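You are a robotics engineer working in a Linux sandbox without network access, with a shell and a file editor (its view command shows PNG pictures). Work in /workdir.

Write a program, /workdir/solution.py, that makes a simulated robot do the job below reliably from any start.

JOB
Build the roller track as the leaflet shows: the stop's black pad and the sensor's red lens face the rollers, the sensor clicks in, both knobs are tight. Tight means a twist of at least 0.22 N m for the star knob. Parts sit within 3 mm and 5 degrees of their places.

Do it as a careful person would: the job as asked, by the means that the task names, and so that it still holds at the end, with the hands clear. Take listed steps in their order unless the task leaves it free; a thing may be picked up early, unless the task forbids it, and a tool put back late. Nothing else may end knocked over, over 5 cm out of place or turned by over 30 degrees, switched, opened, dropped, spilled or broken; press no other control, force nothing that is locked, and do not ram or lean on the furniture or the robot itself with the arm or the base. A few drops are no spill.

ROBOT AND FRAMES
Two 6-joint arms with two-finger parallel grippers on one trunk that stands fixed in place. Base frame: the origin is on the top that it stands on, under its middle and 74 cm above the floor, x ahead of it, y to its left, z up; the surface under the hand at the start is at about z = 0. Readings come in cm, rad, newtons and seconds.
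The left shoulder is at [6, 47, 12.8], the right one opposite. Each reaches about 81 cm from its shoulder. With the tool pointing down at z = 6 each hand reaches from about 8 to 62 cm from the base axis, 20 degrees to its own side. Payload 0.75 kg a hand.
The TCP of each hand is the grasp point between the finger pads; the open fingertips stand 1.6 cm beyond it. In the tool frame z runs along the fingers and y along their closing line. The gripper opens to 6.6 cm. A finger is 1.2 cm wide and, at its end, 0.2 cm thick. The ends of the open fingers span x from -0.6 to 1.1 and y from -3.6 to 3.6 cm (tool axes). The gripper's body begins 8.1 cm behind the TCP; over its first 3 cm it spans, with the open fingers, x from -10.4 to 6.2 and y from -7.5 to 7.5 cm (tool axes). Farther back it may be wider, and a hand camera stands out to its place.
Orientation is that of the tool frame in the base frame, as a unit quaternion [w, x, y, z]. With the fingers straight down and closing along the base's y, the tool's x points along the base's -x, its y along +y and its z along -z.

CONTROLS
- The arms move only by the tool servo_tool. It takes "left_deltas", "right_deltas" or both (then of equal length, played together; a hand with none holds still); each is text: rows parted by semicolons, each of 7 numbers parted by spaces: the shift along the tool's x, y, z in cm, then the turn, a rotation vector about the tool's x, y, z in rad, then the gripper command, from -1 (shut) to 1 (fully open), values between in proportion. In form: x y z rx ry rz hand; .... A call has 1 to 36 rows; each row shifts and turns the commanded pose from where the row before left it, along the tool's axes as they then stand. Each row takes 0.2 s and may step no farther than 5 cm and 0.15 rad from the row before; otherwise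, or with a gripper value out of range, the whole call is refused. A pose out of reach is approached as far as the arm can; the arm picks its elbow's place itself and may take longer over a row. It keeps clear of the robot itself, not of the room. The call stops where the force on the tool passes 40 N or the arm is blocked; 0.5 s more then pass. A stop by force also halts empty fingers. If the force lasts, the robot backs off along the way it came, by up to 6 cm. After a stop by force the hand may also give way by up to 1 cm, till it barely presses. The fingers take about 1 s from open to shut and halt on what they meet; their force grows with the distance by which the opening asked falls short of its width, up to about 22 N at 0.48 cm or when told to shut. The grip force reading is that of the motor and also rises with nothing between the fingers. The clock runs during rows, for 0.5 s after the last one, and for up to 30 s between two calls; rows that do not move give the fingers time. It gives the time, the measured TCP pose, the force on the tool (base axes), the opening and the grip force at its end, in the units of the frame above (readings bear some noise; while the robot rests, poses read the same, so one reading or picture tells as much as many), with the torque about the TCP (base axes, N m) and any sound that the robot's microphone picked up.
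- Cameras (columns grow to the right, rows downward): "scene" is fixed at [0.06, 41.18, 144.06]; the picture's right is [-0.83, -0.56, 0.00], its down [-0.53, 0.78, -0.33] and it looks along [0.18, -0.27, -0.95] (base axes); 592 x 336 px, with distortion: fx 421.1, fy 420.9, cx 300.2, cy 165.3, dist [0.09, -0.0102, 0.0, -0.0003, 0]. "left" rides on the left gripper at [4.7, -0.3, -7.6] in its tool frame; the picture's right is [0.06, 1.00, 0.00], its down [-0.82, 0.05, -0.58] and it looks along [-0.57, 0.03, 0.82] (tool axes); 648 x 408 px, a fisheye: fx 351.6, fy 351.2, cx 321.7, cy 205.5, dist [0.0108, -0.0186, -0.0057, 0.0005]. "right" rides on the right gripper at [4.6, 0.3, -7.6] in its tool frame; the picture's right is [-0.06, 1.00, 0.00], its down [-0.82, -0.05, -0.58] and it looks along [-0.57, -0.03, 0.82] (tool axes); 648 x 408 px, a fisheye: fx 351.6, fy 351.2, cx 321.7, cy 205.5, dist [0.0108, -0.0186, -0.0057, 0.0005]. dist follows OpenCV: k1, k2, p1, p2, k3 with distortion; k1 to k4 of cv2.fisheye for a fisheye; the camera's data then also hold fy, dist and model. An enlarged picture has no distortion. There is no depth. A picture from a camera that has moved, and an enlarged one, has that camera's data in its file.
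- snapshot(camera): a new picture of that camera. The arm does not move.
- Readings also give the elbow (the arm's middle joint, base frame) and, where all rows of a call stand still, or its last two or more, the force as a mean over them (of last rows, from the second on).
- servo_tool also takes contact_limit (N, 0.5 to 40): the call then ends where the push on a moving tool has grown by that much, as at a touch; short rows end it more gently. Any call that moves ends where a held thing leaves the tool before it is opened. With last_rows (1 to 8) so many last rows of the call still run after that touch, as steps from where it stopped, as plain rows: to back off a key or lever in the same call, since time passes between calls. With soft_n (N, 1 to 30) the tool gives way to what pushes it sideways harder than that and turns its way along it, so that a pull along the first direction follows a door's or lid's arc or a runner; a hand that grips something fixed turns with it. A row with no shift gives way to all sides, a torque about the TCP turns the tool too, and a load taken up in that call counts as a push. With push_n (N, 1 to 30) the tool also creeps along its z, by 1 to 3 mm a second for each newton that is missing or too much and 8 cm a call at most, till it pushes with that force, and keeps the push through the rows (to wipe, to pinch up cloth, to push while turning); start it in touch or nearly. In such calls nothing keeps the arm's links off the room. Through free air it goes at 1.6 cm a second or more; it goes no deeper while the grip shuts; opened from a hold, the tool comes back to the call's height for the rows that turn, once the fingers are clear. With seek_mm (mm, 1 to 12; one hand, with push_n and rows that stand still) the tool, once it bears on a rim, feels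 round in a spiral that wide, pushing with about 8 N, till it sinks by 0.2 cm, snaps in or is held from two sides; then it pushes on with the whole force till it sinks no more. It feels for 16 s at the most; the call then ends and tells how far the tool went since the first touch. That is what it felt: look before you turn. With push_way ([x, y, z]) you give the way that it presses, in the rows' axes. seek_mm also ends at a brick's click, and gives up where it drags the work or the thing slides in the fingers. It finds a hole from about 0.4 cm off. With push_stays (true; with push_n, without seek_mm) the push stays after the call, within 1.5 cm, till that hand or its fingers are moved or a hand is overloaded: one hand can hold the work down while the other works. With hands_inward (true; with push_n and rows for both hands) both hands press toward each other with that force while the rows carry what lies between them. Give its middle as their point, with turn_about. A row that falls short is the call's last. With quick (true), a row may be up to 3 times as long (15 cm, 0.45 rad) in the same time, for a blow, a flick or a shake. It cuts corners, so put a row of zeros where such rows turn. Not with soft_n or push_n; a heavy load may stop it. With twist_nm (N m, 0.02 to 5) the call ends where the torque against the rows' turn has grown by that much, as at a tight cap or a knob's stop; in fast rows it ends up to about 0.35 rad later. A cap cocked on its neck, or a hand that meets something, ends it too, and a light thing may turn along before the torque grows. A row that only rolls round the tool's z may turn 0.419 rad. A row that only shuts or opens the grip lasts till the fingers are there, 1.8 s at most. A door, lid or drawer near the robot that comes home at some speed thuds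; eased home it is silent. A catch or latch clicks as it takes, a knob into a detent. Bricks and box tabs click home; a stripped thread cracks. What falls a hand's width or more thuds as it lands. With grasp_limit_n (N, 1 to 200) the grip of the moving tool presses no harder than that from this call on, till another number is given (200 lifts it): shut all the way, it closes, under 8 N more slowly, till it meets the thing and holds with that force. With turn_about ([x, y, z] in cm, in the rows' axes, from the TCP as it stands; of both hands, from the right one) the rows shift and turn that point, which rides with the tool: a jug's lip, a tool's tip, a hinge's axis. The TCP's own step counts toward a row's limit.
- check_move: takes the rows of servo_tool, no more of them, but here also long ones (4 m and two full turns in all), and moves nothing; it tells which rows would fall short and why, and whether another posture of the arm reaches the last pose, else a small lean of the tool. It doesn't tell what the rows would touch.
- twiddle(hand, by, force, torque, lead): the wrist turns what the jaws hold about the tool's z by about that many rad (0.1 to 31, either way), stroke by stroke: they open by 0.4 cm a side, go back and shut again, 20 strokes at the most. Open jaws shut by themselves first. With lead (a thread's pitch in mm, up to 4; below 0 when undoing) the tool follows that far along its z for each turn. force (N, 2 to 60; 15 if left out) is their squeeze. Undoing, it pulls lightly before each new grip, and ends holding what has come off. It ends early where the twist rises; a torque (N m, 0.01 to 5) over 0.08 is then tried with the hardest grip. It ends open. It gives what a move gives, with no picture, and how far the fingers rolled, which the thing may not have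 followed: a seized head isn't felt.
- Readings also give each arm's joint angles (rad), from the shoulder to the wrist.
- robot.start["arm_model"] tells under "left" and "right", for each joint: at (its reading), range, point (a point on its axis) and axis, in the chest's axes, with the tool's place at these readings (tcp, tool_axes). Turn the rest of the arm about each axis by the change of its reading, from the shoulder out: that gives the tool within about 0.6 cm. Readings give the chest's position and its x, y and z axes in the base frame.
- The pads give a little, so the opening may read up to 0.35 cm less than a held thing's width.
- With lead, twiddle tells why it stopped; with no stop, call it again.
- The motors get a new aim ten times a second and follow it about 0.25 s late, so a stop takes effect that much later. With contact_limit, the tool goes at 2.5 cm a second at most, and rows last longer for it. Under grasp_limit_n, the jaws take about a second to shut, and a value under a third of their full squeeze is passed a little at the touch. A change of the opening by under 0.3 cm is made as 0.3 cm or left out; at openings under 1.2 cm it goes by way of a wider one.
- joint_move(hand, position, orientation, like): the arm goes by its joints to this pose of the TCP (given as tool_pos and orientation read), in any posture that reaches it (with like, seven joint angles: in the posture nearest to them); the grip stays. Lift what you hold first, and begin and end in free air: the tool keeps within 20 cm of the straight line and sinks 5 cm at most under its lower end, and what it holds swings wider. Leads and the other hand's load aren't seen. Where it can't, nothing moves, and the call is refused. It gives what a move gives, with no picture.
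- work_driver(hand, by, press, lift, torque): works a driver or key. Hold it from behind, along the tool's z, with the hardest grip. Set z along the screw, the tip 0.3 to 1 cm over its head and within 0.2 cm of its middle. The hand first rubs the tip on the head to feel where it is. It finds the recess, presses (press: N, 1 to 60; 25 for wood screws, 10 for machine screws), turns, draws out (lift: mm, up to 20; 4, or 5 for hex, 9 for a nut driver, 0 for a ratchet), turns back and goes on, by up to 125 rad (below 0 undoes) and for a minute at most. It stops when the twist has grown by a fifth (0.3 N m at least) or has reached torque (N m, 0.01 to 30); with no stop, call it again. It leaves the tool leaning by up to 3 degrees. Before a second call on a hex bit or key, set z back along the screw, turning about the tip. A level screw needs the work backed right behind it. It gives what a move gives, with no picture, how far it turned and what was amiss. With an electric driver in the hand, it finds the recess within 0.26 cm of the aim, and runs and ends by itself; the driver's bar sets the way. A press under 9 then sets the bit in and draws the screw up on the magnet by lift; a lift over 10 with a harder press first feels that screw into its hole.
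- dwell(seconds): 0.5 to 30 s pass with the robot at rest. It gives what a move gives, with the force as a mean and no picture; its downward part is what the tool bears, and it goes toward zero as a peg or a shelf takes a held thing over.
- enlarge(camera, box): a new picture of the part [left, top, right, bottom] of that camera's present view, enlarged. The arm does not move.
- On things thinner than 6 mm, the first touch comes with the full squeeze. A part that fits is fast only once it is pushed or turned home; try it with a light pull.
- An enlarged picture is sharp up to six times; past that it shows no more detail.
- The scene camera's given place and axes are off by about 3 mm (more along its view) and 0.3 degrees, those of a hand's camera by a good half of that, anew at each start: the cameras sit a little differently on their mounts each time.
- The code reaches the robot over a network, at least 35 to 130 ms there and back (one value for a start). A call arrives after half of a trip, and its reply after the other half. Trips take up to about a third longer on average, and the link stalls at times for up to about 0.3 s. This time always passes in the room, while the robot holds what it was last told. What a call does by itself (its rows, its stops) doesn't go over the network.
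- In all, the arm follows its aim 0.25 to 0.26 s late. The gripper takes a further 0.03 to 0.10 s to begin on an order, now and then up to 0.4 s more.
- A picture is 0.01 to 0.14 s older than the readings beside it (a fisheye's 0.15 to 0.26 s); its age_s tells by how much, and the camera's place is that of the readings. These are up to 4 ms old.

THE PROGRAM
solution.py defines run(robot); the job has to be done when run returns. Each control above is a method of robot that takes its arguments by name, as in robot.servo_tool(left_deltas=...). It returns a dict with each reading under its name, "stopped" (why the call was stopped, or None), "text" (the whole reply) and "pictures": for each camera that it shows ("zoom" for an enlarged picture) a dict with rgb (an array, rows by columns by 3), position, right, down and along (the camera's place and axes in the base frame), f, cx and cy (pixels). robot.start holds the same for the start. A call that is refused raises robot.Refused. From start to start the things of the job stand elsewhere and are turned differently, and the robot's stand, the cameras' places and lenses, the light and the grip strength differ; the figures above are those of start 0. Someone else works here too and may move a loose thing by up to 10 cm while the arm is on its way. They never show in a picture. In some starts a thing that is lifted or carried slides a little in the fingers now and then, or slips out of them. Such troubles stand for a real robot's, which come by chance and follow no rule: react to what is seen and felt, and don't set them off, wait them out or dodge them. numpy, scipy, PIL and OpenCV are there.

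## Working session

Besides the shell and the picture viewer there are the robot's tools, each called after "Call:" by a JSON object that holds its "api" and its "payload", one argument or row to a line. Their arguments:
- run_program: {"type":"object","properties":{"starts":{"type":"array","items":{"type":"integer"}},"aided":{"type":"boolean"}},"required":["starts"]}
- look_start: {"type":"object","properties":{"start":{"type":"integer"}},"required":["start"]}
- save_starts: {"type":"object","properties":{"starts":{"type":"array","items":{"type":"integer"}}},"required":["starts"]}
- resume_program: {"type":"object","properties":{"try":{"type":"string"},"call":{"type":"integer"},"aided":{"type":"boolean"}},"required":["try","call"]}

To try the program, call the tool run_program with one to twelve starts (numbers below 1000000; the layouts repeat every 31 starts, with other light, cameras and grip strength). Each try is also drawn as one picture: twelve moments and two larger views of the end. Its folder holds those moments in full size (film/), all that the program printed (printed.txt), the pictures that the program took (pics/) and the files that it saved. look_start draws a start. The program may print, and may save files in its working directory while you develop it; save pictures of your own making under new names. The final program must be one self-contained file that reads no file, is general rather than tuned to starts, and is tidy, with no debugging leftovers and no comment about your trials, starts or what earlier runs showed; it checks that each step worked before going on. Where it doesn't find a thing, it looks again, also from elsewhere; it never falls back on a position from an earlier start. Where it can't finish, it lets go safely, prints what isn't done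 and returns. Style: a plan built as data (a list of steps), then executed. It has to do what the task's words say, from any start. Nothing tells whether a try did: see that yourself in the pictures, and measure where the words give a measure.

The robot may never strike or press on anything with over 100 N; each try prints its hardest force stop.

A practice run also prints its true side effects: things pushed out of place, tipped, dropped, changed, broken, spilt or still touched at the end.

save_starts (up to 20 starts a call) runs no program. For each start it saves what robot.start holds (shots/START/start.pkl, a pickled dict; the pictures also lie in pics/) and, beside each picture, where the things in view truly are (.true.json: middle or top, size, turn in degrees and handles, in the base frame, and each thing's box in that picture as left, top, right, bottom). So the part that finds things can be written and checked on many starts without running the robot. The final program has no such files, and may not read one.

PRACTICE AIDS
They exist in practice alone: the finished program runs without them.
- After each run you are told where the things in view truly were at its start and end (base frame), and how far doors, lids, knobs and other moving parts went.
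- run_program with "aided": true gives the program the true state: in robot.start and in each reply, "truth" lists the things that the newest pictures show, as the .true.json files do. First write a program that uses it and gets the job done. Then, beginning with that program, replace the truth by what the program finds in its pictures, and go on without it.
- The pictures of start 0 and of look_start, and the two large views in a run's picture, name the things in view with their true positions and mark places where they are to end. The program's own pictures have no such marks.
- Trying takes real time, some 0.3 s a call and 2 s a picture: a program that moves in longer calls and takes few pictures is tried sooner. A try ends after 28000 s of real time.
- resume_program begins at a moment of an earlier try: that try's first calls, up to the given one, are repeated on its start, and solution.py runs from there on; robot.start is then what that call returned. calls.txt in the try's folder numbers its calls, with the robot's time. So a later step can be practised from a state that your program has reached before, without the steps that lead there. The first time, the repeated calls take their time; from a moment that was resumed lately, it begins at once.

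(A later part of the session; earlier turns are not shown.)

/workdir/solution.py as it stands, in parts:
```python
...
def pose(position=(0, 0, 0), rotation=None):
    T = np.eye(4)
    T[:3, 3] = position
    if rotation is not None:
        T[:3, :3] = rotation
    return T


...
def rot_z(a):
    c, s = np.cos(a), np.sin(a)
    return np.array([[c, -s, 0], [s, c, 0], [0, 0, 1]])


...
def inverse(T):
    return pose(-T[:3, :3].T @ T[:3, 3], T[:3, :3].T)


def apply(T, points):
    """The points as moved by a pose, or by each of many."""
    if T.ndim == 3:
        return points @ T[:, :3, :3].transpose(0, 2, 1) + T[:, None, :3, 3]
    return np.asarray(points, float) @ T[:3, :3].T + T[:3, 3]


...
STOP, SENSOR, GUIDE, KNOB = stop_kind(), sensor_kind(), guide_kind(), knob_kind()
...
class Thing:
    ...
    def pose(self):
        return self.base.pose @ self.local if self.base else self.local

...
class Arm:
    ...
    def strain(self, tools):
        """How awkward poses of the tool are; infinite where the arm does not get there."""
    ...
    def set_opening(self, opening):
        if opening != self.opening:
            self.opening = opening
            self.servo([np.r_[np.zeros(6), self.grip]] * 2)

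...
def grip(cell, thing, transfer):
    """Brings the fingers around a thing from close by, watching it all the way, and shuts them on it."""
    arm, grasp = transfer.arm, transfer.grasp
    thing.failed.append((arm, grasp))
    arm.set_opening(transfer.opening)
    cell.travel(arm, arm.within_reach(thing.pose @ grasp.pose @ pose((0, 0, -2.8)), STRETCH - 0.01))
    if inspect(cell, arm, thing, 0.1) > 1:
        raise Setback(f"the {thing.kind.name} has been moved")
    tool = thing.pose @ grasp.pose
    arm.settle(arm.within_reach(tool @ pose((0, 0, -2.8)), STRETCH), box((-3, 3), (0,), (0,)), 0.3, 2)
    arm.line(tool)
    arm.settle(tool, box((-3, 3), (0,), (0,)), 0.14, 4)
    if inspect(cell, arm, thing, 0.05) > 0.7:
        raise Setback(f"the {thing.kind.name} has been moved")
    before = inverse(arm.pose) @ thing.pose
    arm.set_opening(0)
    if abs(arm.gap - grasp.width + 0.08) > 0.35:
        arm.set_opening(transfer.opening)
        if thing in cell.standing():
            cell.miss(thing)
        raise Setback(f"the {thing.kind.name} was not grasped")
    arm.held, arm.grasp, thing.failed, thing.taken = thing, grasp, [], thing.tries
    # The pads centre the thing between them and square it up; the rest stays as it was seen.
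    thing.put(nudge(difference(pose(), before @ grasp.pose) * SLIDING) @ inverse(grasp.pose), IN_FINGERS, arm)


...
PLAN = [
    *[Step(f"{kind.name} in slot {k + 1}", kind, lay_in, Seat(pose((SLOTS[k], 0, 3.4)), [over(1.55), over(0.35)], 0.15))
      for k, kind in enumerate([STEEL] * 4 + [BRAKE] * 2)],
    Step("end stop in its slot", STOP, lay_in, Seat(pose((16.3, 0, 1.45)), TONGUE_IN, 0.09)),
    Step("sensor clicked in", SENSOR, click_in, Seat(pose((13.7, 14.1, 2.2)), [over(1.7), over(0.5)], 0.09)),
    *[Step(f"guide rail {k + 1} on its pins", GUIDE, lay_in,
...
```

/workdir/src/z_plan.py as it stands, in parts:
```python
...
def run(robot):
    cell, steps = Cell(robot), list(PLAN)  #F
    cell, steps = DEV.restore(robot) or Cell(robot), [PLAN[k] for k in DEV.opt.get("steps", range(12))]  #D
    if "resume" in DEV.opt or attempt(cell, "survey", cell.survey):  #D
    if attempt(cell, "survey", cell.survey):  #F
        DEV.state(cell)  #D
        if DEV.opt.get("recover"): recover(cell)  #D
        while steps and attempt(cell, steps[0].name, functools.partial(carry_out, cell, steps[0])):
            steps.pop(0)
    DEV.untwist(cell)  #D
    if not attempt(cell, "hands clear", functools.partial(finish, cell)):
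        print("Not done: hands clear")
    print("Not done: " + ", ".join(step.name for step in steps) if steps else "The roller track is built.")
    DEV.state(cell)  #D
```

Call:
{"api": "run_program", "payload": {
  "starts": [254,232,233,234,235]
}}

```text
start 254: the program ran to its end; ended at 1121 s after 685 calls; force stops 0; side effects: none; picture: runs/050_start254/film.png
truly, at the start (base frame, cm): track frame middle [29.2, 8.7, 3.2], turned -10.0 degrees; steel roller middle [36.5, 43.8, 2.2], turned -96.0 degrees; steel roller middle [30.5, -13.4, 2.2], turned -93.0 degrees; steel roller middle [35.4, 32.6, 2.2], turned -96.0 degrees; steel roller middle [29.8, -24.6, 2.2], turned -93.0 degrees; brake roller middle [36.0, 38.2, 2.2], turned -96.0 degrees; brake roller middle [30.2, -19.0, 2.2], turned -93.0 degrees; end stop middle [27.5, -34.6, 2.5], turned -92.0 degrees; guide rail middle [52.5, 34.4, 0.8], turned 92.0 degrees; guide rail middle [52.3, 0.5, 0.8], turned -97.0 degrees; star knob middle [42.5, 51.2, 1.3], turned -10.0 degrees; star knob middle [59.4, 41.3, 1.3], turned -104.0 degrees; photo sensor middle [51.2, -36.5, 1.0], turned 14.0 degrees; roller cradle middle [30.2, -19.0, 1.3], turned -93.0 degrees; roller cradle middle [36.0, 38.1, 1.3], turned -96.0 degrees; leaflet middle [67.0, 11.9, 13.3], turned -92.0 degrees
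truly, at the end (base frame, cm): track frame middle [29.2, 8.7, 3.2], turned -10.0 degrees; steel roller middle [29.0, 7.3, 3.4], turned 170.0 degrees; steel roller middle [15.4, 9.9, 3.4], turned 170.0 degrees; steel roller middle [19.9, 8.9, 3.4], turned 170.0 degrees; steel roller middle [24.4, 8.2, 3.4], turned -10.0 degrees; brake roller middle [38.0, 5.7, 3.4], turned 170.0 degrees; brake roller middle [33.5, 6.5, 3.4], turned -10.0 degrees; end stop middle [42.6, 5.0, 3.9], turned -10.0 degrees; guide rail middle [28.8, 18.9, 4.9], turned -10.0 degrees; guide rail middle [24.7, -3.5, 4.9], turned -10.0 degrees; star knob middle [28.7, 19.0, 6.9], turned -105.0 degrees; star knob middle [24.7, -3.5, 6.9], turned 165.0 degrees; photo sensor middle [42.7, 19.5, 4.3], turned -10.0 degrees; roller cradle middle [36.0, 38.2, 1.3], turned -96.0 degrees; roller cradle middle [30.1, -19.1, 1.3], turned -94.0 degrees
The roller track is built.

start 232: the program ran to its end; ended at 1276 s after 772 calls; force stops 0; side effects: none; picture: runs/050_start232/film.png
truly, at the start (base frame, cm): track frame middle [23.4, -5.2, 3.2], turned -91.0 degrees; steel roller middle [26.6, 30.7, 2.2], turned -95.0 degrees; steel roller middle [35.7, -27.8, 2.2], turned -93.0 degrees; steel roller middle [25.7, 19.5, 2.2], turned -95.0 degrees; steel roller middle [35.1, -39.0, 2.2], turned -93.0 degrees; brake roller middle [26.2, 25.1, 2.2], turned -95.0 degrees; brake roller middle [35.4, -33.4, 2.2], turned -93.0 degrees; end stop middle [29.7, -56.1, 2.5], turned -19.0 degrees; guide rail middle [56.0, 29.4, 0.8], turned -112.0 degrees; guide rail middle [59.7, -48.1, 0.8], turned -81.0 degrees; star knob middle [19.8, 41.0, 1.3], turned -73.0 degrees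; star knob middle [40.3, 38.0, 1.3], turned -1.0 degrees; photo sensor middle [45.3, -50.1, 1.0], turned -90.0 degrees; roller cradle middle [26.2, 25.1, 1.3], turned -95.0 degrees; roller cradle middle [35.4, -33.5, 1.3], turned -93.0 degrees
truly, at the end (base frame, cm): track frame middle [23.3, -5.1, 3.2], turned -91.0 degrees; steel roller middle [22.2, 4.0, 3.4], turned -91.0 degrees; steel roller middle [22.0, -0.5, 3.4], turned -92.0 degrees; steel roller middle [22.3, 8.6, 3.4], turned -91.0 degrees; steel roller middle [21.9, -5.1, 3.4], turned -91.0 degrees; brake roller middle [21.8, -14.3, 3.4], turned 89.0 degrees; brake roller middle [21.8, -9.7, 3.4], turned 89.0 degrees; end stop middle [21.6, -18.9, 3.9], turned -91.0 degrees; guide rail middle [33.4, -3.2, 4.9], turned -92.0 degrees; guide rail middle [10.6, -2.5, 4.9], turned 89.0 degrees; star knob middle [10.6, -2.6, 6.9], turned -66.0 degrees; star knob middle [33.4, -3.1, 6.9], turned 10.0 degrees; photo sensor middle [36.0, -16.9, 4.3], turned -91.0 degrees; roller cradle middle [35.4, -33.5, 1.3], turned -93.0 degrees; roller cradle middle [26.2, 25.2, 1.3], turned -95.0 degrees
brake roller in slot 5: the brake roller has slipped out
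The roller track is built.

start 233: the program ran to its end; ended at 1330 s after 810 calls; force stops 0; side effects: none; picture: runs/050_start233/film.png
truly, at the start (base frame, cm): track frame middle [28.7, 3.7, 3.2], turned 177.0 degrees; steel roller middle [36.0, 35.4, 2.2], turned -95.0 degrees; steel roller middle [21.2, -21.2, 2.2], turned -87.0 degrees; steel roller middle [35.0, 24.2, 2.2], turned -95.0 degrees; steel roller middle [21.7, -32.3, 2.2], turned -87.0 degrees; brake roller middle [35.5, 29.8, 2.2], turned -95.0 degrees; brake roller middle [21.5, -26.7, 2.2], turned -87.0 degrees; end stop middle [33.6, -45.0, 2.5], turned -91.0 degrees; guide rail middle [60.0, 38.0, 0.8], turned -99.0 degrees; guide rail middle [45.4, -26.8, 0.8], turned 87.0 degrees; star knob middle [32.0, 47.2, 1.3], turned 12.0 degrees; star knob middle [21.1, 47.3, 1.3], turned -164.0 degrees; photo sensor middle [55.0, -23.3, 1.0], turned 18.0 degrees; roller cradle middle [21.5, -26.8, 1.3], turned -87.0 degrees; roller cradle middle [35.5, 29.7, 1.3], turned -95.0 degrees; leaflet middle [69.3, 1.1, 13.3], turned -90.0 degrees
truly, at the end (base frame, cm): track frame middle [28.7, 3.7, 3.2], turned 177.0 degrees; steel roller middle [33.3, 4.8, 3.4], turned 177.0 degrees; steel roller middle [37.9, 4.7, 3.4], turned 177.0 degrees; steel roller middle [42.4, 4.2, 3.4], turned 177.0 degrees; steel roller middle [28.7, 5.2, 3.4], turned 177.0 degrees; brake roller middle [24.1, 5.5, 3.4], turned 177.0 degrees; brake roller middle [19.5, 5.6, 3.4], turned -3.0 degrees; end stop middle [14.9, 5.9, 3.9], turned 177.0 degrees; guide rail middle [31.7, 16.4, 4.9], turned 177.0 degrees; guide rail middle [30.4, -6.4, 4.9], turned -4.0 degrees; star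 knob middle [30.3, -6.4, 6.9], turned -35.0 degrees; star knob middle [31.7, 16.4, 6.9], turned -160.0 degrees; photo sensor middle [16.5, -8.6, 4.3], turned 177.0 degrees; roller cradle middle [35.5, 29.8, 1.3], turned -95.0 degrees; roller cradle middle [21.5, -26.7, 1.3], turned -88.0 degrees
star knob 2 tight: the star knob is not where it was
The roller track is built.

start 234: the program ran to its end; ended at 1245 s after 760 calls; force stops 0; side effects: none; picture: runs/050_start234/film.png
truly, at the start (base frame, cm): track frame middle [23.3, 4.4, 3.2], turned 0.0 degrees; steel roller middle [28.2, 38.2, 2.2], turned -76.0 degrees; steel roller middle [27.8, -14.5, 2.2], turned -91.0 degrees; steel roller middle [30.8, 27.3, 2.2], turned -76.0 degrees; steel roller middle [27.6, -25.7, 2.2], turned -91.0 degrees; brake roller middle [29.5, 32.8, 2.2], turned -76.0 degrees; brake roller middle [27.7, -20.1, 2.2], turned -91.0 degrees; end stop middle [32.6, -31.2, 2.5], turned 91.0 degrees; guide rail middle [48.3, 29.4, 0.8], turned -94.0 degrees; guide rail middle [44.7, -3.1, 0.8], turned 95.0 degrees; star knob middle [36.5, 50.3, 1.3], turned 177.0 degrees; star knob middle [22.5, 49.4, 1.3], turned 104.0 degrees; photo sensor middle [37.6, -36.9, 1.0], turned 116.0 degrees; roller cradle middle [27.7, -20.2, 1.3], turned -91.0 degrees; roller cradle middle [29.5, 32.7, 1.3], turned -76.0 degrees; leaflet middle [62.6, 17.8, 13.3], turned -92.0 degrees
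truly, at the end (base frame, cm): track frame middle [23.2, 4.4, 3.2], turned 0.0 degrees; steel roller middle [23.3, 3.0, 3.4], turned 180.0 degrees; steel roller middle [9.5, 3.0, 3.4], turned 180.0 degrees; steel roller middle [14.0, 3.0, 3.4], turned 180.0 degrees; steel roller middle [18.7, 3.1, 3.4], turned 0.0 degrees; brake roller middle [32.5, 2.9, 3.4], turned 180.0 degrees; brake roller middle [27.8, 2.9, 3.4], turned 0.0 degrees; end stop middle [37.2, 3.0, 3.9], turned 0.0 degrees; guide rail middle [20.9, -8.4, 4.9], turned 180.0 degrees; guide rail middle [21.0, 14.4, 4.9], turned -1.0 degrees; star knob middle [20.9, -8.4, 6.9], turned 30.0 degrees; star knob middle [21.1, 14.4, 6.9], turned -61.0 degrees; photo sensor middle [34.8, 17.3, 4.3], turned -1.0 degrees; roller cradle middle [29.5, 32.7, 1.3], turned -76.0 degrees; roller cradle middle [27.7, -20.1, 1.3], turned -91.0 degrees; leaflet middle [62.6, 17.8, 13.3], turned -92.0 degrees
steel roller in slot 4: the steel roller has slipped out
The roller track is built.

start 235: the program ran to its end; ended at 1059 s after 662 calls; force stops 0; side effects: none; picture: runs/050_start235/film.png
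truly, at the start (base frame, cm): track frame middle [29.5, 4.1, 3.2], turned -4.0 degrees; steel roller middle [27.4, 34.6, 2.2], turned -90.0 degrees; steel roller middle [27.4, -20.3, 2.2], turned -87.0 degrees; steel roller middle [27.4, 23.4, 2.2], turned -90.0 degrees; steel roller middle [27.9, -31.5, 2.2], turned -87.0 degrees; brake roller middle [27.4, 29.0, 2.2], turned -90.0 degrees; brake roller middle [27.7, -25.9, 2.2], turned -87.0 degrees; end stop middle [38.9, -46.4, 2.5], turned -89.0 degrees; guide rail middle [53.8, 23.0, 0.8], turned -91.0 degrees; guide rail middle [52.7, -7.5, 0.8], turned -89.0 degrees; star knob middle [41.8, 46.1, 1.3], turned -175.0 degrees; star knob middle [53.4, 45.8, 1.3], turned 117.0 degrees; photo sensor middle [52.5, -24.5, 1.0], turned 90.0 degrees; roller cradle middle [27.7, -25.9, 1.3], turned -87.0 degrees; roller cradle middle [27.4, 29.0, 1.3], turned -90.0 degrees; leaflet middle [66.5, -5.3, 13.3], turned -91.0 degrees
truly, at the end (base frame, cm): track frame middle [29.5, 4.1, 3.2], turned -4.0 degrees; steel roller middle [24.9, 3.0, 3.4], turned 176.0 degrees; steel roller middle [20.3, 3.5, 3.4], turned -5.0 degrees; steel roller middle [15.7, 3.7, 3.4], turned 176.0 degrees; steel roller middle [29.4, 2.8, 3.4], turned -5.0 degrees; brake roller middle [34.0, 2.3, 3.4], turned 176.0 degrees; brake roller middle [38.6, 2.1, 3.4], turned -4.0 degrees; end stop middle [43.3, 1.6, 3.9], turned -4.0 degrees; guide rail middle [28.1, 14.3, 4.9], turned 176.0 degrees; guide rail middle [26.3, -8.5, 4.9], turned -4.0 degrees; star knob middle [28.0, 14.3, 6.9], turned 22.0 degrees; star knob middle [26.3, -8.5, 6.9], turned 148.0 degrees; photo sensor middle [41.9, 16.2, 4.3], turned -5.0 degrees; roller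 cradle middle [27.4, 29.1, 1.3], turned -91.0 degrees; roller cradle middle [27.7, -26.0, 1.3], turned -87.0 degrees
The roller track is built.
```

```bash
cd /workdir && cat > /tmp/chk.py <<'E'
import numpy as np
from scipy.optimize import least_squares
# frame; 4 steel; 2 brake; stop; 2 rails; 2 knobs; sensor : x,y,yaw
D={221:"27.4 -6.7 -162;31.3 -4.0 18;35.6 -2.5 18;40.0 -1.2 18;26.9 -5.3 18;22.6 -6.8 -162;18.1 -8.2 18;13.7 -9.5 -162;25.6 6.2 18;32.6 -15.5 18;25.6 6.2 0;32.6 -15.5 0;20.4 -22.6 -163",
252:"27.3 -6.8 -162;31.2 -4.1 18;35.6 -2.5 18;40.1 -1.3 18;26.9 -5.4 18;22.5 -6.8 -162;18.1 -8.2 18;13.7 -9.5 -162;25.6 6.1 17;32.5 -15.6 18;25.6 6.1 0;32.5 -15.6 0;20.4 -22.6 -162",
228:"28.1 -6.9 -83;25.7 2.0 -83;26.2 -2.5 -83;25.0 6.5 -83;26.7 -7.1 97;27.8 -16.2 97;27.3 -11.6 97;28.3 -20.8 -83;15.1 -6.1 -84;37.7 -3.5 -83;37.8 -3.5 0;15.1 -6.1 0;42.3 -16.8 -84",
229:"26.0 -8.7 -4;26.0 -10.1 176;12.2 -9.1 -4;16.8 -9.4 -4;21.4 -9.7 -4;35.1 -10.8 -4;30.6 -10.4 -4;39.8 -11.1 -4;24.5 1.5 176;22.8 -21.2 -4;22.9 -21.3 0;24.5 1.5 0;38.4 3.5 -4",
230:"28.2 -3.0 -174;32.6 -1.1 -174;37.1 -0.5 6;41.7 -0.1 -174;28.1 -1.5 6;18.9 -2.7 -174;23.4 -2.0 6;14.3 -3.2 -174;29.1 10.0 -174;31.6 -12.7 6;29.1 10.0 0;31.6 -12.7 0;18.3 -17.1 -173",
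231:"28.1 2.1 -16;23.4 1.9 164;19.0 3.3 -16;14.5 4.4 164;27.8 0.8 -16;36.6 -1.8 164;32.2 -0.5 -16;41.1 -3.0 -16;28.7 12.3 164;22.5 -9.6 -16;22.4 -9.6 0;28.6 12.3 0;42.6 11.5 -16",
254:"29.2 8.7 -10;29.0 7.3 170;15.4 9.9 170;19.9 8.9 170;24.4 8.2 -10;38.0 5.7 170;33.5 6.5 -10;42.6 5.0 -10;28.8 18.9 -10;24.7 -3.5 -10;28.7 19.0 0;24.7 -3.5 0;42.7 19.5 -10",
232:"23.3 -5.1 -91;22.2 4.0 -91;22.0 -0.5 -92;22.3 8.6 -91;21.9 -5.1 -91;21.8 -14.3 89;21.8 -9.7 89;21.6 -18.9 -91;33.4 -3.2 -92;10.6 -2.5 89;10.6 -2.6 0;33.4 -3.1 0;36.0 -16.9 -91",
233:"28.7 3.7 177;33.3 4.8 177;37.9 4.7 177;42.4 4.2 177;28.7 5.2 177;24.1 5.5 177;19.5 5.6 -3;14.9 5.9 177;31.7 16.4 177;30.4 -6.4 -4;30.3 -6.4 0;31.7 16.4 0;16.5 -8.6 177",
234:"23.2 4.4 0;23.3 3.0 180;9.5 3.0 180;14.0 3.0 180;18.7 3.1 0;32.5 2.9 180;27.8 2.9 0;37.2 3.0 0;20.9 -8.4 180;21.0 14.4 -1;20.9 -8.4 0;21.1 14.4 0;34.8 17.3 -1",
235:"29.5 4.1 -4;24.9 3.0 176;20.3 3.5 -5;15.7 3.7 176;29.4 2.8 -5;34.0 2.3 176;38.6 2.1 -4;43.3 1.6 -4;28.1 14.3 176;26.3 -8.5 -4;28.0 14.3 0;26.3 -8.5 0;41.9 16.2 -5"}
import solution as S
sl=list(S.SLOTS); Y=S.SIDE_Y
stop=S.apply(S.PLAN[6].seat.pose,S.STOP.shape.centre)[:2]; sen=S.apply(S.PLAN[7].seat.pose,S.SENSOR.shape.centre)[:2]
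groups=[[(2.25,1.4)]]+[[(x,0) for x in sl[:4]]]*4+[[(x,0) for x in sl[4:]]]*2+[[stop]]+[[(0,Y),(0,-Y)]]*4+[[sen]]
for n,s in D.items():
    P=np.array([[float(v) for v in r.split()] for r in s.split(';')])
    def loc(x): 
        R=S.rot_z(x[2])[:2,:2]; return (P[:,:2]-x[:2])@R
    a=np.radians(P[0,2]); x0=np.r_[P[0,:2]-S.rot_z(a)[:2,:2]@(2.25,1.4),a]
    def res(x): return np.array([min((l-g for g in np.array(G)),key=np.linalg.norm) for l,G in zip(loc(x),groups)])
    x=least_squares(lambda x:res(x)[[0,10,11]].ravel(),x0).x
    r=np.linalg.norm(res(x),axis=1)*10; dy=P[:,2]-np.degrees(x[2])
    sym=np.abs((dy+90)%180-90); full=np.abs((dy+180)%360-180)
    print(n,'mm',np.round(r[1:],1),'deg %.1f'%max(sym[1:10].max(),full[7],full[12]))
E
PYTHONPATH=. python3 /tmp/chk.py; ls runs/046_start53/cp | tr '\n' ' '; grep "==== STEP guide" runs/046_start53/dev.log; grep -n "def drop" -A14 dev/hooks.py | cut -c1-160; cat dev/build.py | head -30
```

```text
0.pkl 119.pkl 136.pkl 149.pkl 167.pkl 181.pkl 199.pkl 215.pkl 235.pkl 250.pkl 270.pkl 284.pkl 303.pkl 318.pkl 344.pkl 412.pkl 450.pkl 463.pkl 487.pkl 503.pkl 522.pkl 535.pkl 56.pkl 622.pkl 636.pkl 726.pkl 450|771 ==== STEP guide rail 1 on its pins 0
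487|818 ==== STEP guide rail 2 on its pins 0
89:    def drop(s,cell,arm,where):
90-        G=s.G; D=s.opt.get('drop')
91-        for g in arm.held.kind.grasps: g.cost=getattr(g,'cost0',g.cost)
92-        if not D or D[0][0] not in arm.held.kind.name or D[0][1]!=where: return
93-        _,_,up,rv=D.pop(0)
94-        if up or any(rv):
95-            T=G['raised'](arm.pose,up)@G['pose'](rotation=G['turn'](np.radians(rv)))
96-            try: cell.travel(arm,arm.within_reach(T,58))
97-            except G['Setback'] as e: s.log('drop pose',e); cell.travel(arm,arm.within_reach(G['raised'](arm.pose,up),58))
98-        s.log('DROP',arm.held.kind.name,arm.held.centre); arm.set_opening(G['WIDE']); arm.set_opening(0); s.checkpoint(cell)
99-        raise G['Setback']('dropped')
100-    def slip(s,arm,path,free):
101-        rate=s.opt.get('slip')
102-        if not rate or not arm.held or not free or getattr(s,'busy',0): return
103-        if not hasattr(s,'rng'): s.rng=np.random.default_rng(int(abs(arm.read).sum()*1e6))
import glob,sys,re
final='--final' in sys.argv
src=''.join(open(f).read().rstrip('\n')+'\n\n\n' for f in sorted(glob.glob('/workdir/src/*.py'))).rstrip('\n')+'\n'
if final:
    src=''.join(l for l in src.splitlines(True) if not l.rstrip().endswith('#D')).replace('  #F\n','\n'); assert 'DEV' not in src
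else:
    src=''.join(l for l in src.splitlines(True) if not l.rstrip().endswith('#F'))
    opts=[a for a in sys.argv[1:] if '=' in a]
    src=src.replace('DEG = np.pi / 180\n','import sys; sys.path.insert(0,"/workdir/dev"); import hooks; DEV=hooks.Dev(globals()); DEV.opt=dict(%s)\nDEG = np.pi / 180\n'%','.join(opts),1)
open('/workdir/solution.py','w').write(src); compile(src,'solution.py','exec'); print(len(src.splitlines()),'lines')Traceback (most recent call last):
  File "/tmp/chk.py", line 15, in <module>
    import solution as S
  File "/workdir/solution.py", line 18, in <module>
    import cv2
ModuleNotFoundError: No module named 'cv2'
```

View /workdir/runs/049_start230/film.png

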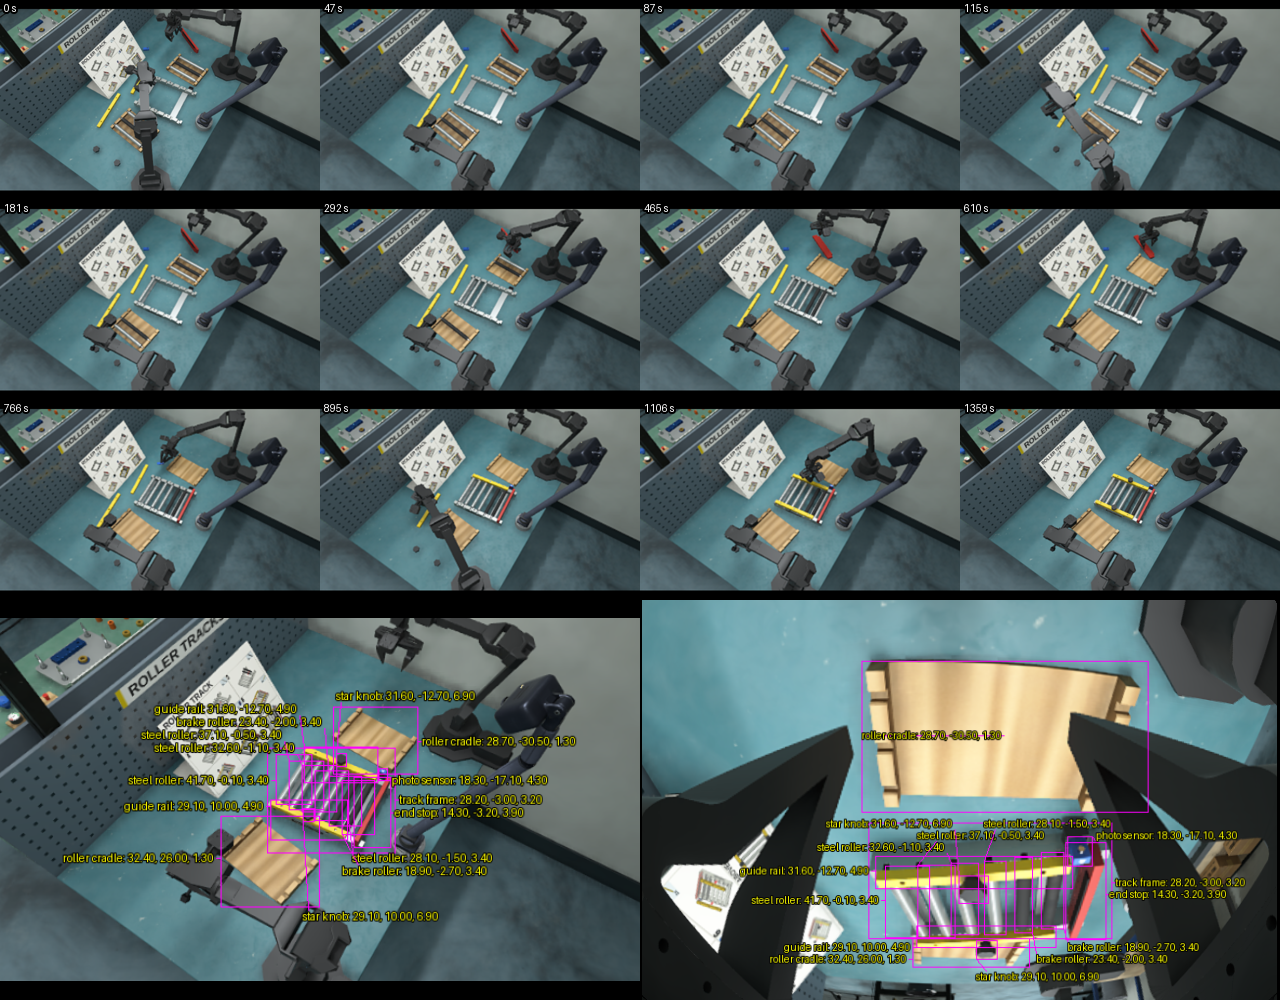

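```bash
cd /workdir && python3 - < /tmp/chk.py
python3 dev/build.py 'steps=[9]' 'resume=("046_start53",487)' most=640
python3 - <<'E'
# test-only patch of the dev build: the first grip of the rail is made 9.2 cm along it, unknown to the program
s=open('/workdir/solution.py').read()
s=s.replace('''    if "resume" in DEV.opt or attempt''','''    cell.time, cell.deadline = robot.start["t"], np.inf
    for t in cell.things: t.taken = 0
    if "resume" in DEV.opt or attempt''')
s=s.replace('''    thing.failed.append((arm, grasp))
    arm.set_opening(transfer.opening)
''','''    thing.failed.append((arm, grasp))
    if not DEV.opt.get("shifted"):
        DEV.opt["shifted"] = 1
        ways = [thing.local @ pose((d, 0, 0)) for d in (9.2, -9.2)]
        thing.local = min(ways, key=lambda T: abs((inverse(thing.local) @ T @ grasp.pose)[0, 3]) * 3 + arm.strain(T @ grasp.pose))
    arm.set_opening(transfer.opening)
''')
open('/workdir/solution.py','w').write(s); compile(s,'x','exec')
E
```

```text
221 mm [0.5 0.8 0.9 0.7 0.7 0.6 1.2 0.2 0.  0.2 0.  0.9] deg 0.9
252 mm [0.5 1.7 1.  0.8 0.6 0.5 1.6 0.1 0.2 0.1 0.2 0.7] deg 0.6
228 mm [0.6 0.3 1.9 0.1 0.5 0.9 0.5 0.4 0.7 0.4 0.4 0.3] deg 0.5
229 mm [0.3 0.2 0.3 0.5 1.  0.3 0.6 0.5 1.2 0.3 0.5 0.4] deg 0.0
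230 mm [0.1 1.3 0.6 1.2 0.9 1.3 0.8 0.4 0.4 0.4 0.4 0.7] deg 0.7
231 mm [1.3 1.4 1.  1.  0.3 0.5 0.6 0.8 0.8 0.2 0.3 0.3] deg 0.2
254 mm [0.4 1.5 0.5 0.8 0.4 0.3 0.9 1.  0.3 0.5 0.3 0.3] deg 0.1
232 mm [0.9 0.5 0.8 0.5 0.8 0.5 0.9 1.1 0.9 0.1 0.3 0.9] deg 0.7
233 mm [0.5 1.3 1.2 0.7 1.  0.9 0.7 0.4 0.9 0.2 0.4 0.6] deg 0.5
234 mm [0.2 1.1 1.  0.8 0.2 0.9 1.5 0.2 0.8 0.2 0.2 0. ] deg 0.5
235 mm [0.8 1.  0.5 0.9 0.8 0.7 1.  1.1 0.3 0.5 0.3 0.4] deg 0.7
2400 lines
```

Call:
{"api": "resume_program", "payload": {
  "try": "046_start53",
  "call": 487
}}

```text
start 53: the program ran to its end; ended at 1033 s after 109 calls; force stops 0; side effects: none; picture: runs/051_start53/film.png
truly, at the start (base frame, cm): track frame middle [32.3, -0.5, 3.2], turned -93.0 degrees; steel roller middle [32.4, 35.4, 2.2], turned -96.0 degrees; steel roller middle [30.8, -25.4, 2.2], turned -90.0 degrees; steel roller middle [31.2, 24.2, 2.2], turned -96.0 degrees; steel roller middle [30.9, -36.6, 2.2], turned -90.0 degrees; brake roller middle [31.8, 29.8, 2.2], turned -96.0 degrees; brake roller middle [30.8, -31.0, 2.2], turned -90.0 degrees; end stop middle [26.5, -53.8, 2.5], turned -147.0 degrees; guide rail middle [57.4, 36.8, 0.8], turned 112.0 degrees; guide rail middle [54.1, -17.5, 0.8], turned -96.0 degrees; star knob middle [29.4, 46.1, 1.3], turned -68.0 degrees; star knob middle [37.8, 44.8, 1.3], turned 147.0 degrees; photo sensor middle [61.8, -27.4, 1.0], turned 34.0 degrees; roller cradle middle [30.8, -31.0, 1.3], turned -90.0 degrees; roller cradle middle [31.8, 29.7, 1.3], turned -96.0 degrees
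truly, at the end (base frame, cm): track frame middle [31.4, 0.6, 3.2], turned -90.0 degrees; steel roller middle [30.0, 9.7, 3.4], turned 90.0 degrees; steel roller middle [30.0, 5.1, 3.4], turned 90.0 degrees; steel roller middle [29.9, 14.3, 3.4], turned -90.0 degrees; steel roller middle [29.9, 0.6, 3.4], turned 90.0 degrees; brake roller middle [29.9, -8.6, 3.4], turned 90.0 degrees; brake roller middle [29.8, -4.0, 3.4], turned -90.0 degrees; end stop middle [29.9, -13.3, 3.9], turned -90.0 degrees; guide rail middle [18.5, 2.8, 4.9], turned -90.0 degrees; guide rail middle [41.3, 2.8, 4.9], turned -90.0 degrees; star knob middle [29.4, 46.1, 1.3], turned -68.0 degrees; star knob middle [37.8, 44.8, 1.3], turned 147.0 degrees; photo sensor middle [44.3, -10.9, 4.3], turned -90.0 degrees; roller cradle middle [30.8, -31.0, 1.3], turned -89.0 degrees; roller cradle middle [31.8, 29.7, 1.3], turned -96.0 degrees
guide rail 2 on its pins: the guide rail does not go in
guide rail 2 on its pins: the guide rail does not go in
The roller track is built.
```

```bash
cd /workdir && cp /tmp/solution_final3.py solution.py && md5sum solution.py
```

```text
2ac1799d1aff7566f60d3ea777991a87  solution.py
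```

```bash
cd /workdir && cmp solution.py runs/050_start235/solution.py && cmp solution.py runs/049_start221/solution.py && echo same; grep -nE "DEV|hooks|open\(|pickle|truth|#D|#F" solution.py; grep -nE "^(import|from) " solution.py; tail -50 solution.py; cat runs/049_*/printed.txt runs/050_*/printed.txt | sort | uniq -c
```

```text
same
13:import collections
14:import contextlib
15:import functools
16:import itertools
18:import cv2
19:import numpy as np
20:from scipy.linalg import block_diag
21:from scipy.spatial import ConvexHull
22:from scipy.spatial.transform import Rotation
            if used:
                recover(cell)
            action()
            return True
        except Exception as trouble:        # whatever it is, the hands must not be left holding something
            setback = trouble if isinstance(trouble, Setback) else Setback(repr(trouble))
            print(f"{name}: {setback}")
            used += setback.tries
    return False


def give_up_grasps(cell):
    """Sets down a part that has twice failed to go in as it is held, so that it is found and taken anew."""
    for arm in cell.arms:
        if arm.held and arm.held.tries > arm.held.taken:
            arm.held.taken = arm.held.tries
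            put_aside(cell, arm)


def carry_out(cell, step):
    give_up_grasps(cell)
    cell.look_for_lost()
    cell.find_frame()
    for tool in OVER_STUDS:
        draw_near(cell, tool)
    part = part_for(cell, step)
    part.tries += 1
    check_seated(cell, step.skill(cell, part, step.seat), part, step.seat)
    part.put(part.level(over(step.seat.pose[2, 3])), on_bench(0.04, 0.2), cell.frame)
    part.fitted = True


def finish(cell):
    """Sets down whatever is still held, and takes the hands clear."""
    recover(cell)
    for arm in cell.arms:
        if arm.held:
            put_aside(cell, arm)
    for arm in cell.arms:
        cell.park(arm)


def run(robot):
    cell, steps = Cell(robot), list(PLAN)
    if attempt(cell, "survey", cell.survey):
        while steps and attempt(cell, steps[0].name, functools.partial(carry_out, cell, steps[0])):
            steps.pop(0)
    if not attempt(cell, "hands clear", functools.partial(finish, cell)):
        print("Not done: hands clear")
    print("Not done: " + ", ".join(step.name for step in steps) if steps else "The roller track is built.")
     11 The roller track is built.
      1 brake roller in slot 5: the brake roller has slipped out
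      1 end stop in its slot: no way is seen to bring the end stop to its place
      3 end stop in its slot: the end stop has slipped out
      1 end stop in its slot: the right arm was stopped: stopped in row 5 (right hand): the held thing left the tool; the commanded pose is now the measured one
      1 star knob 1 tight: the star knob is not where it was
      1 star knob 2 tight: the star knob is not where it was
      1 steel roller in slot 4: the steel roller has slipped out
```

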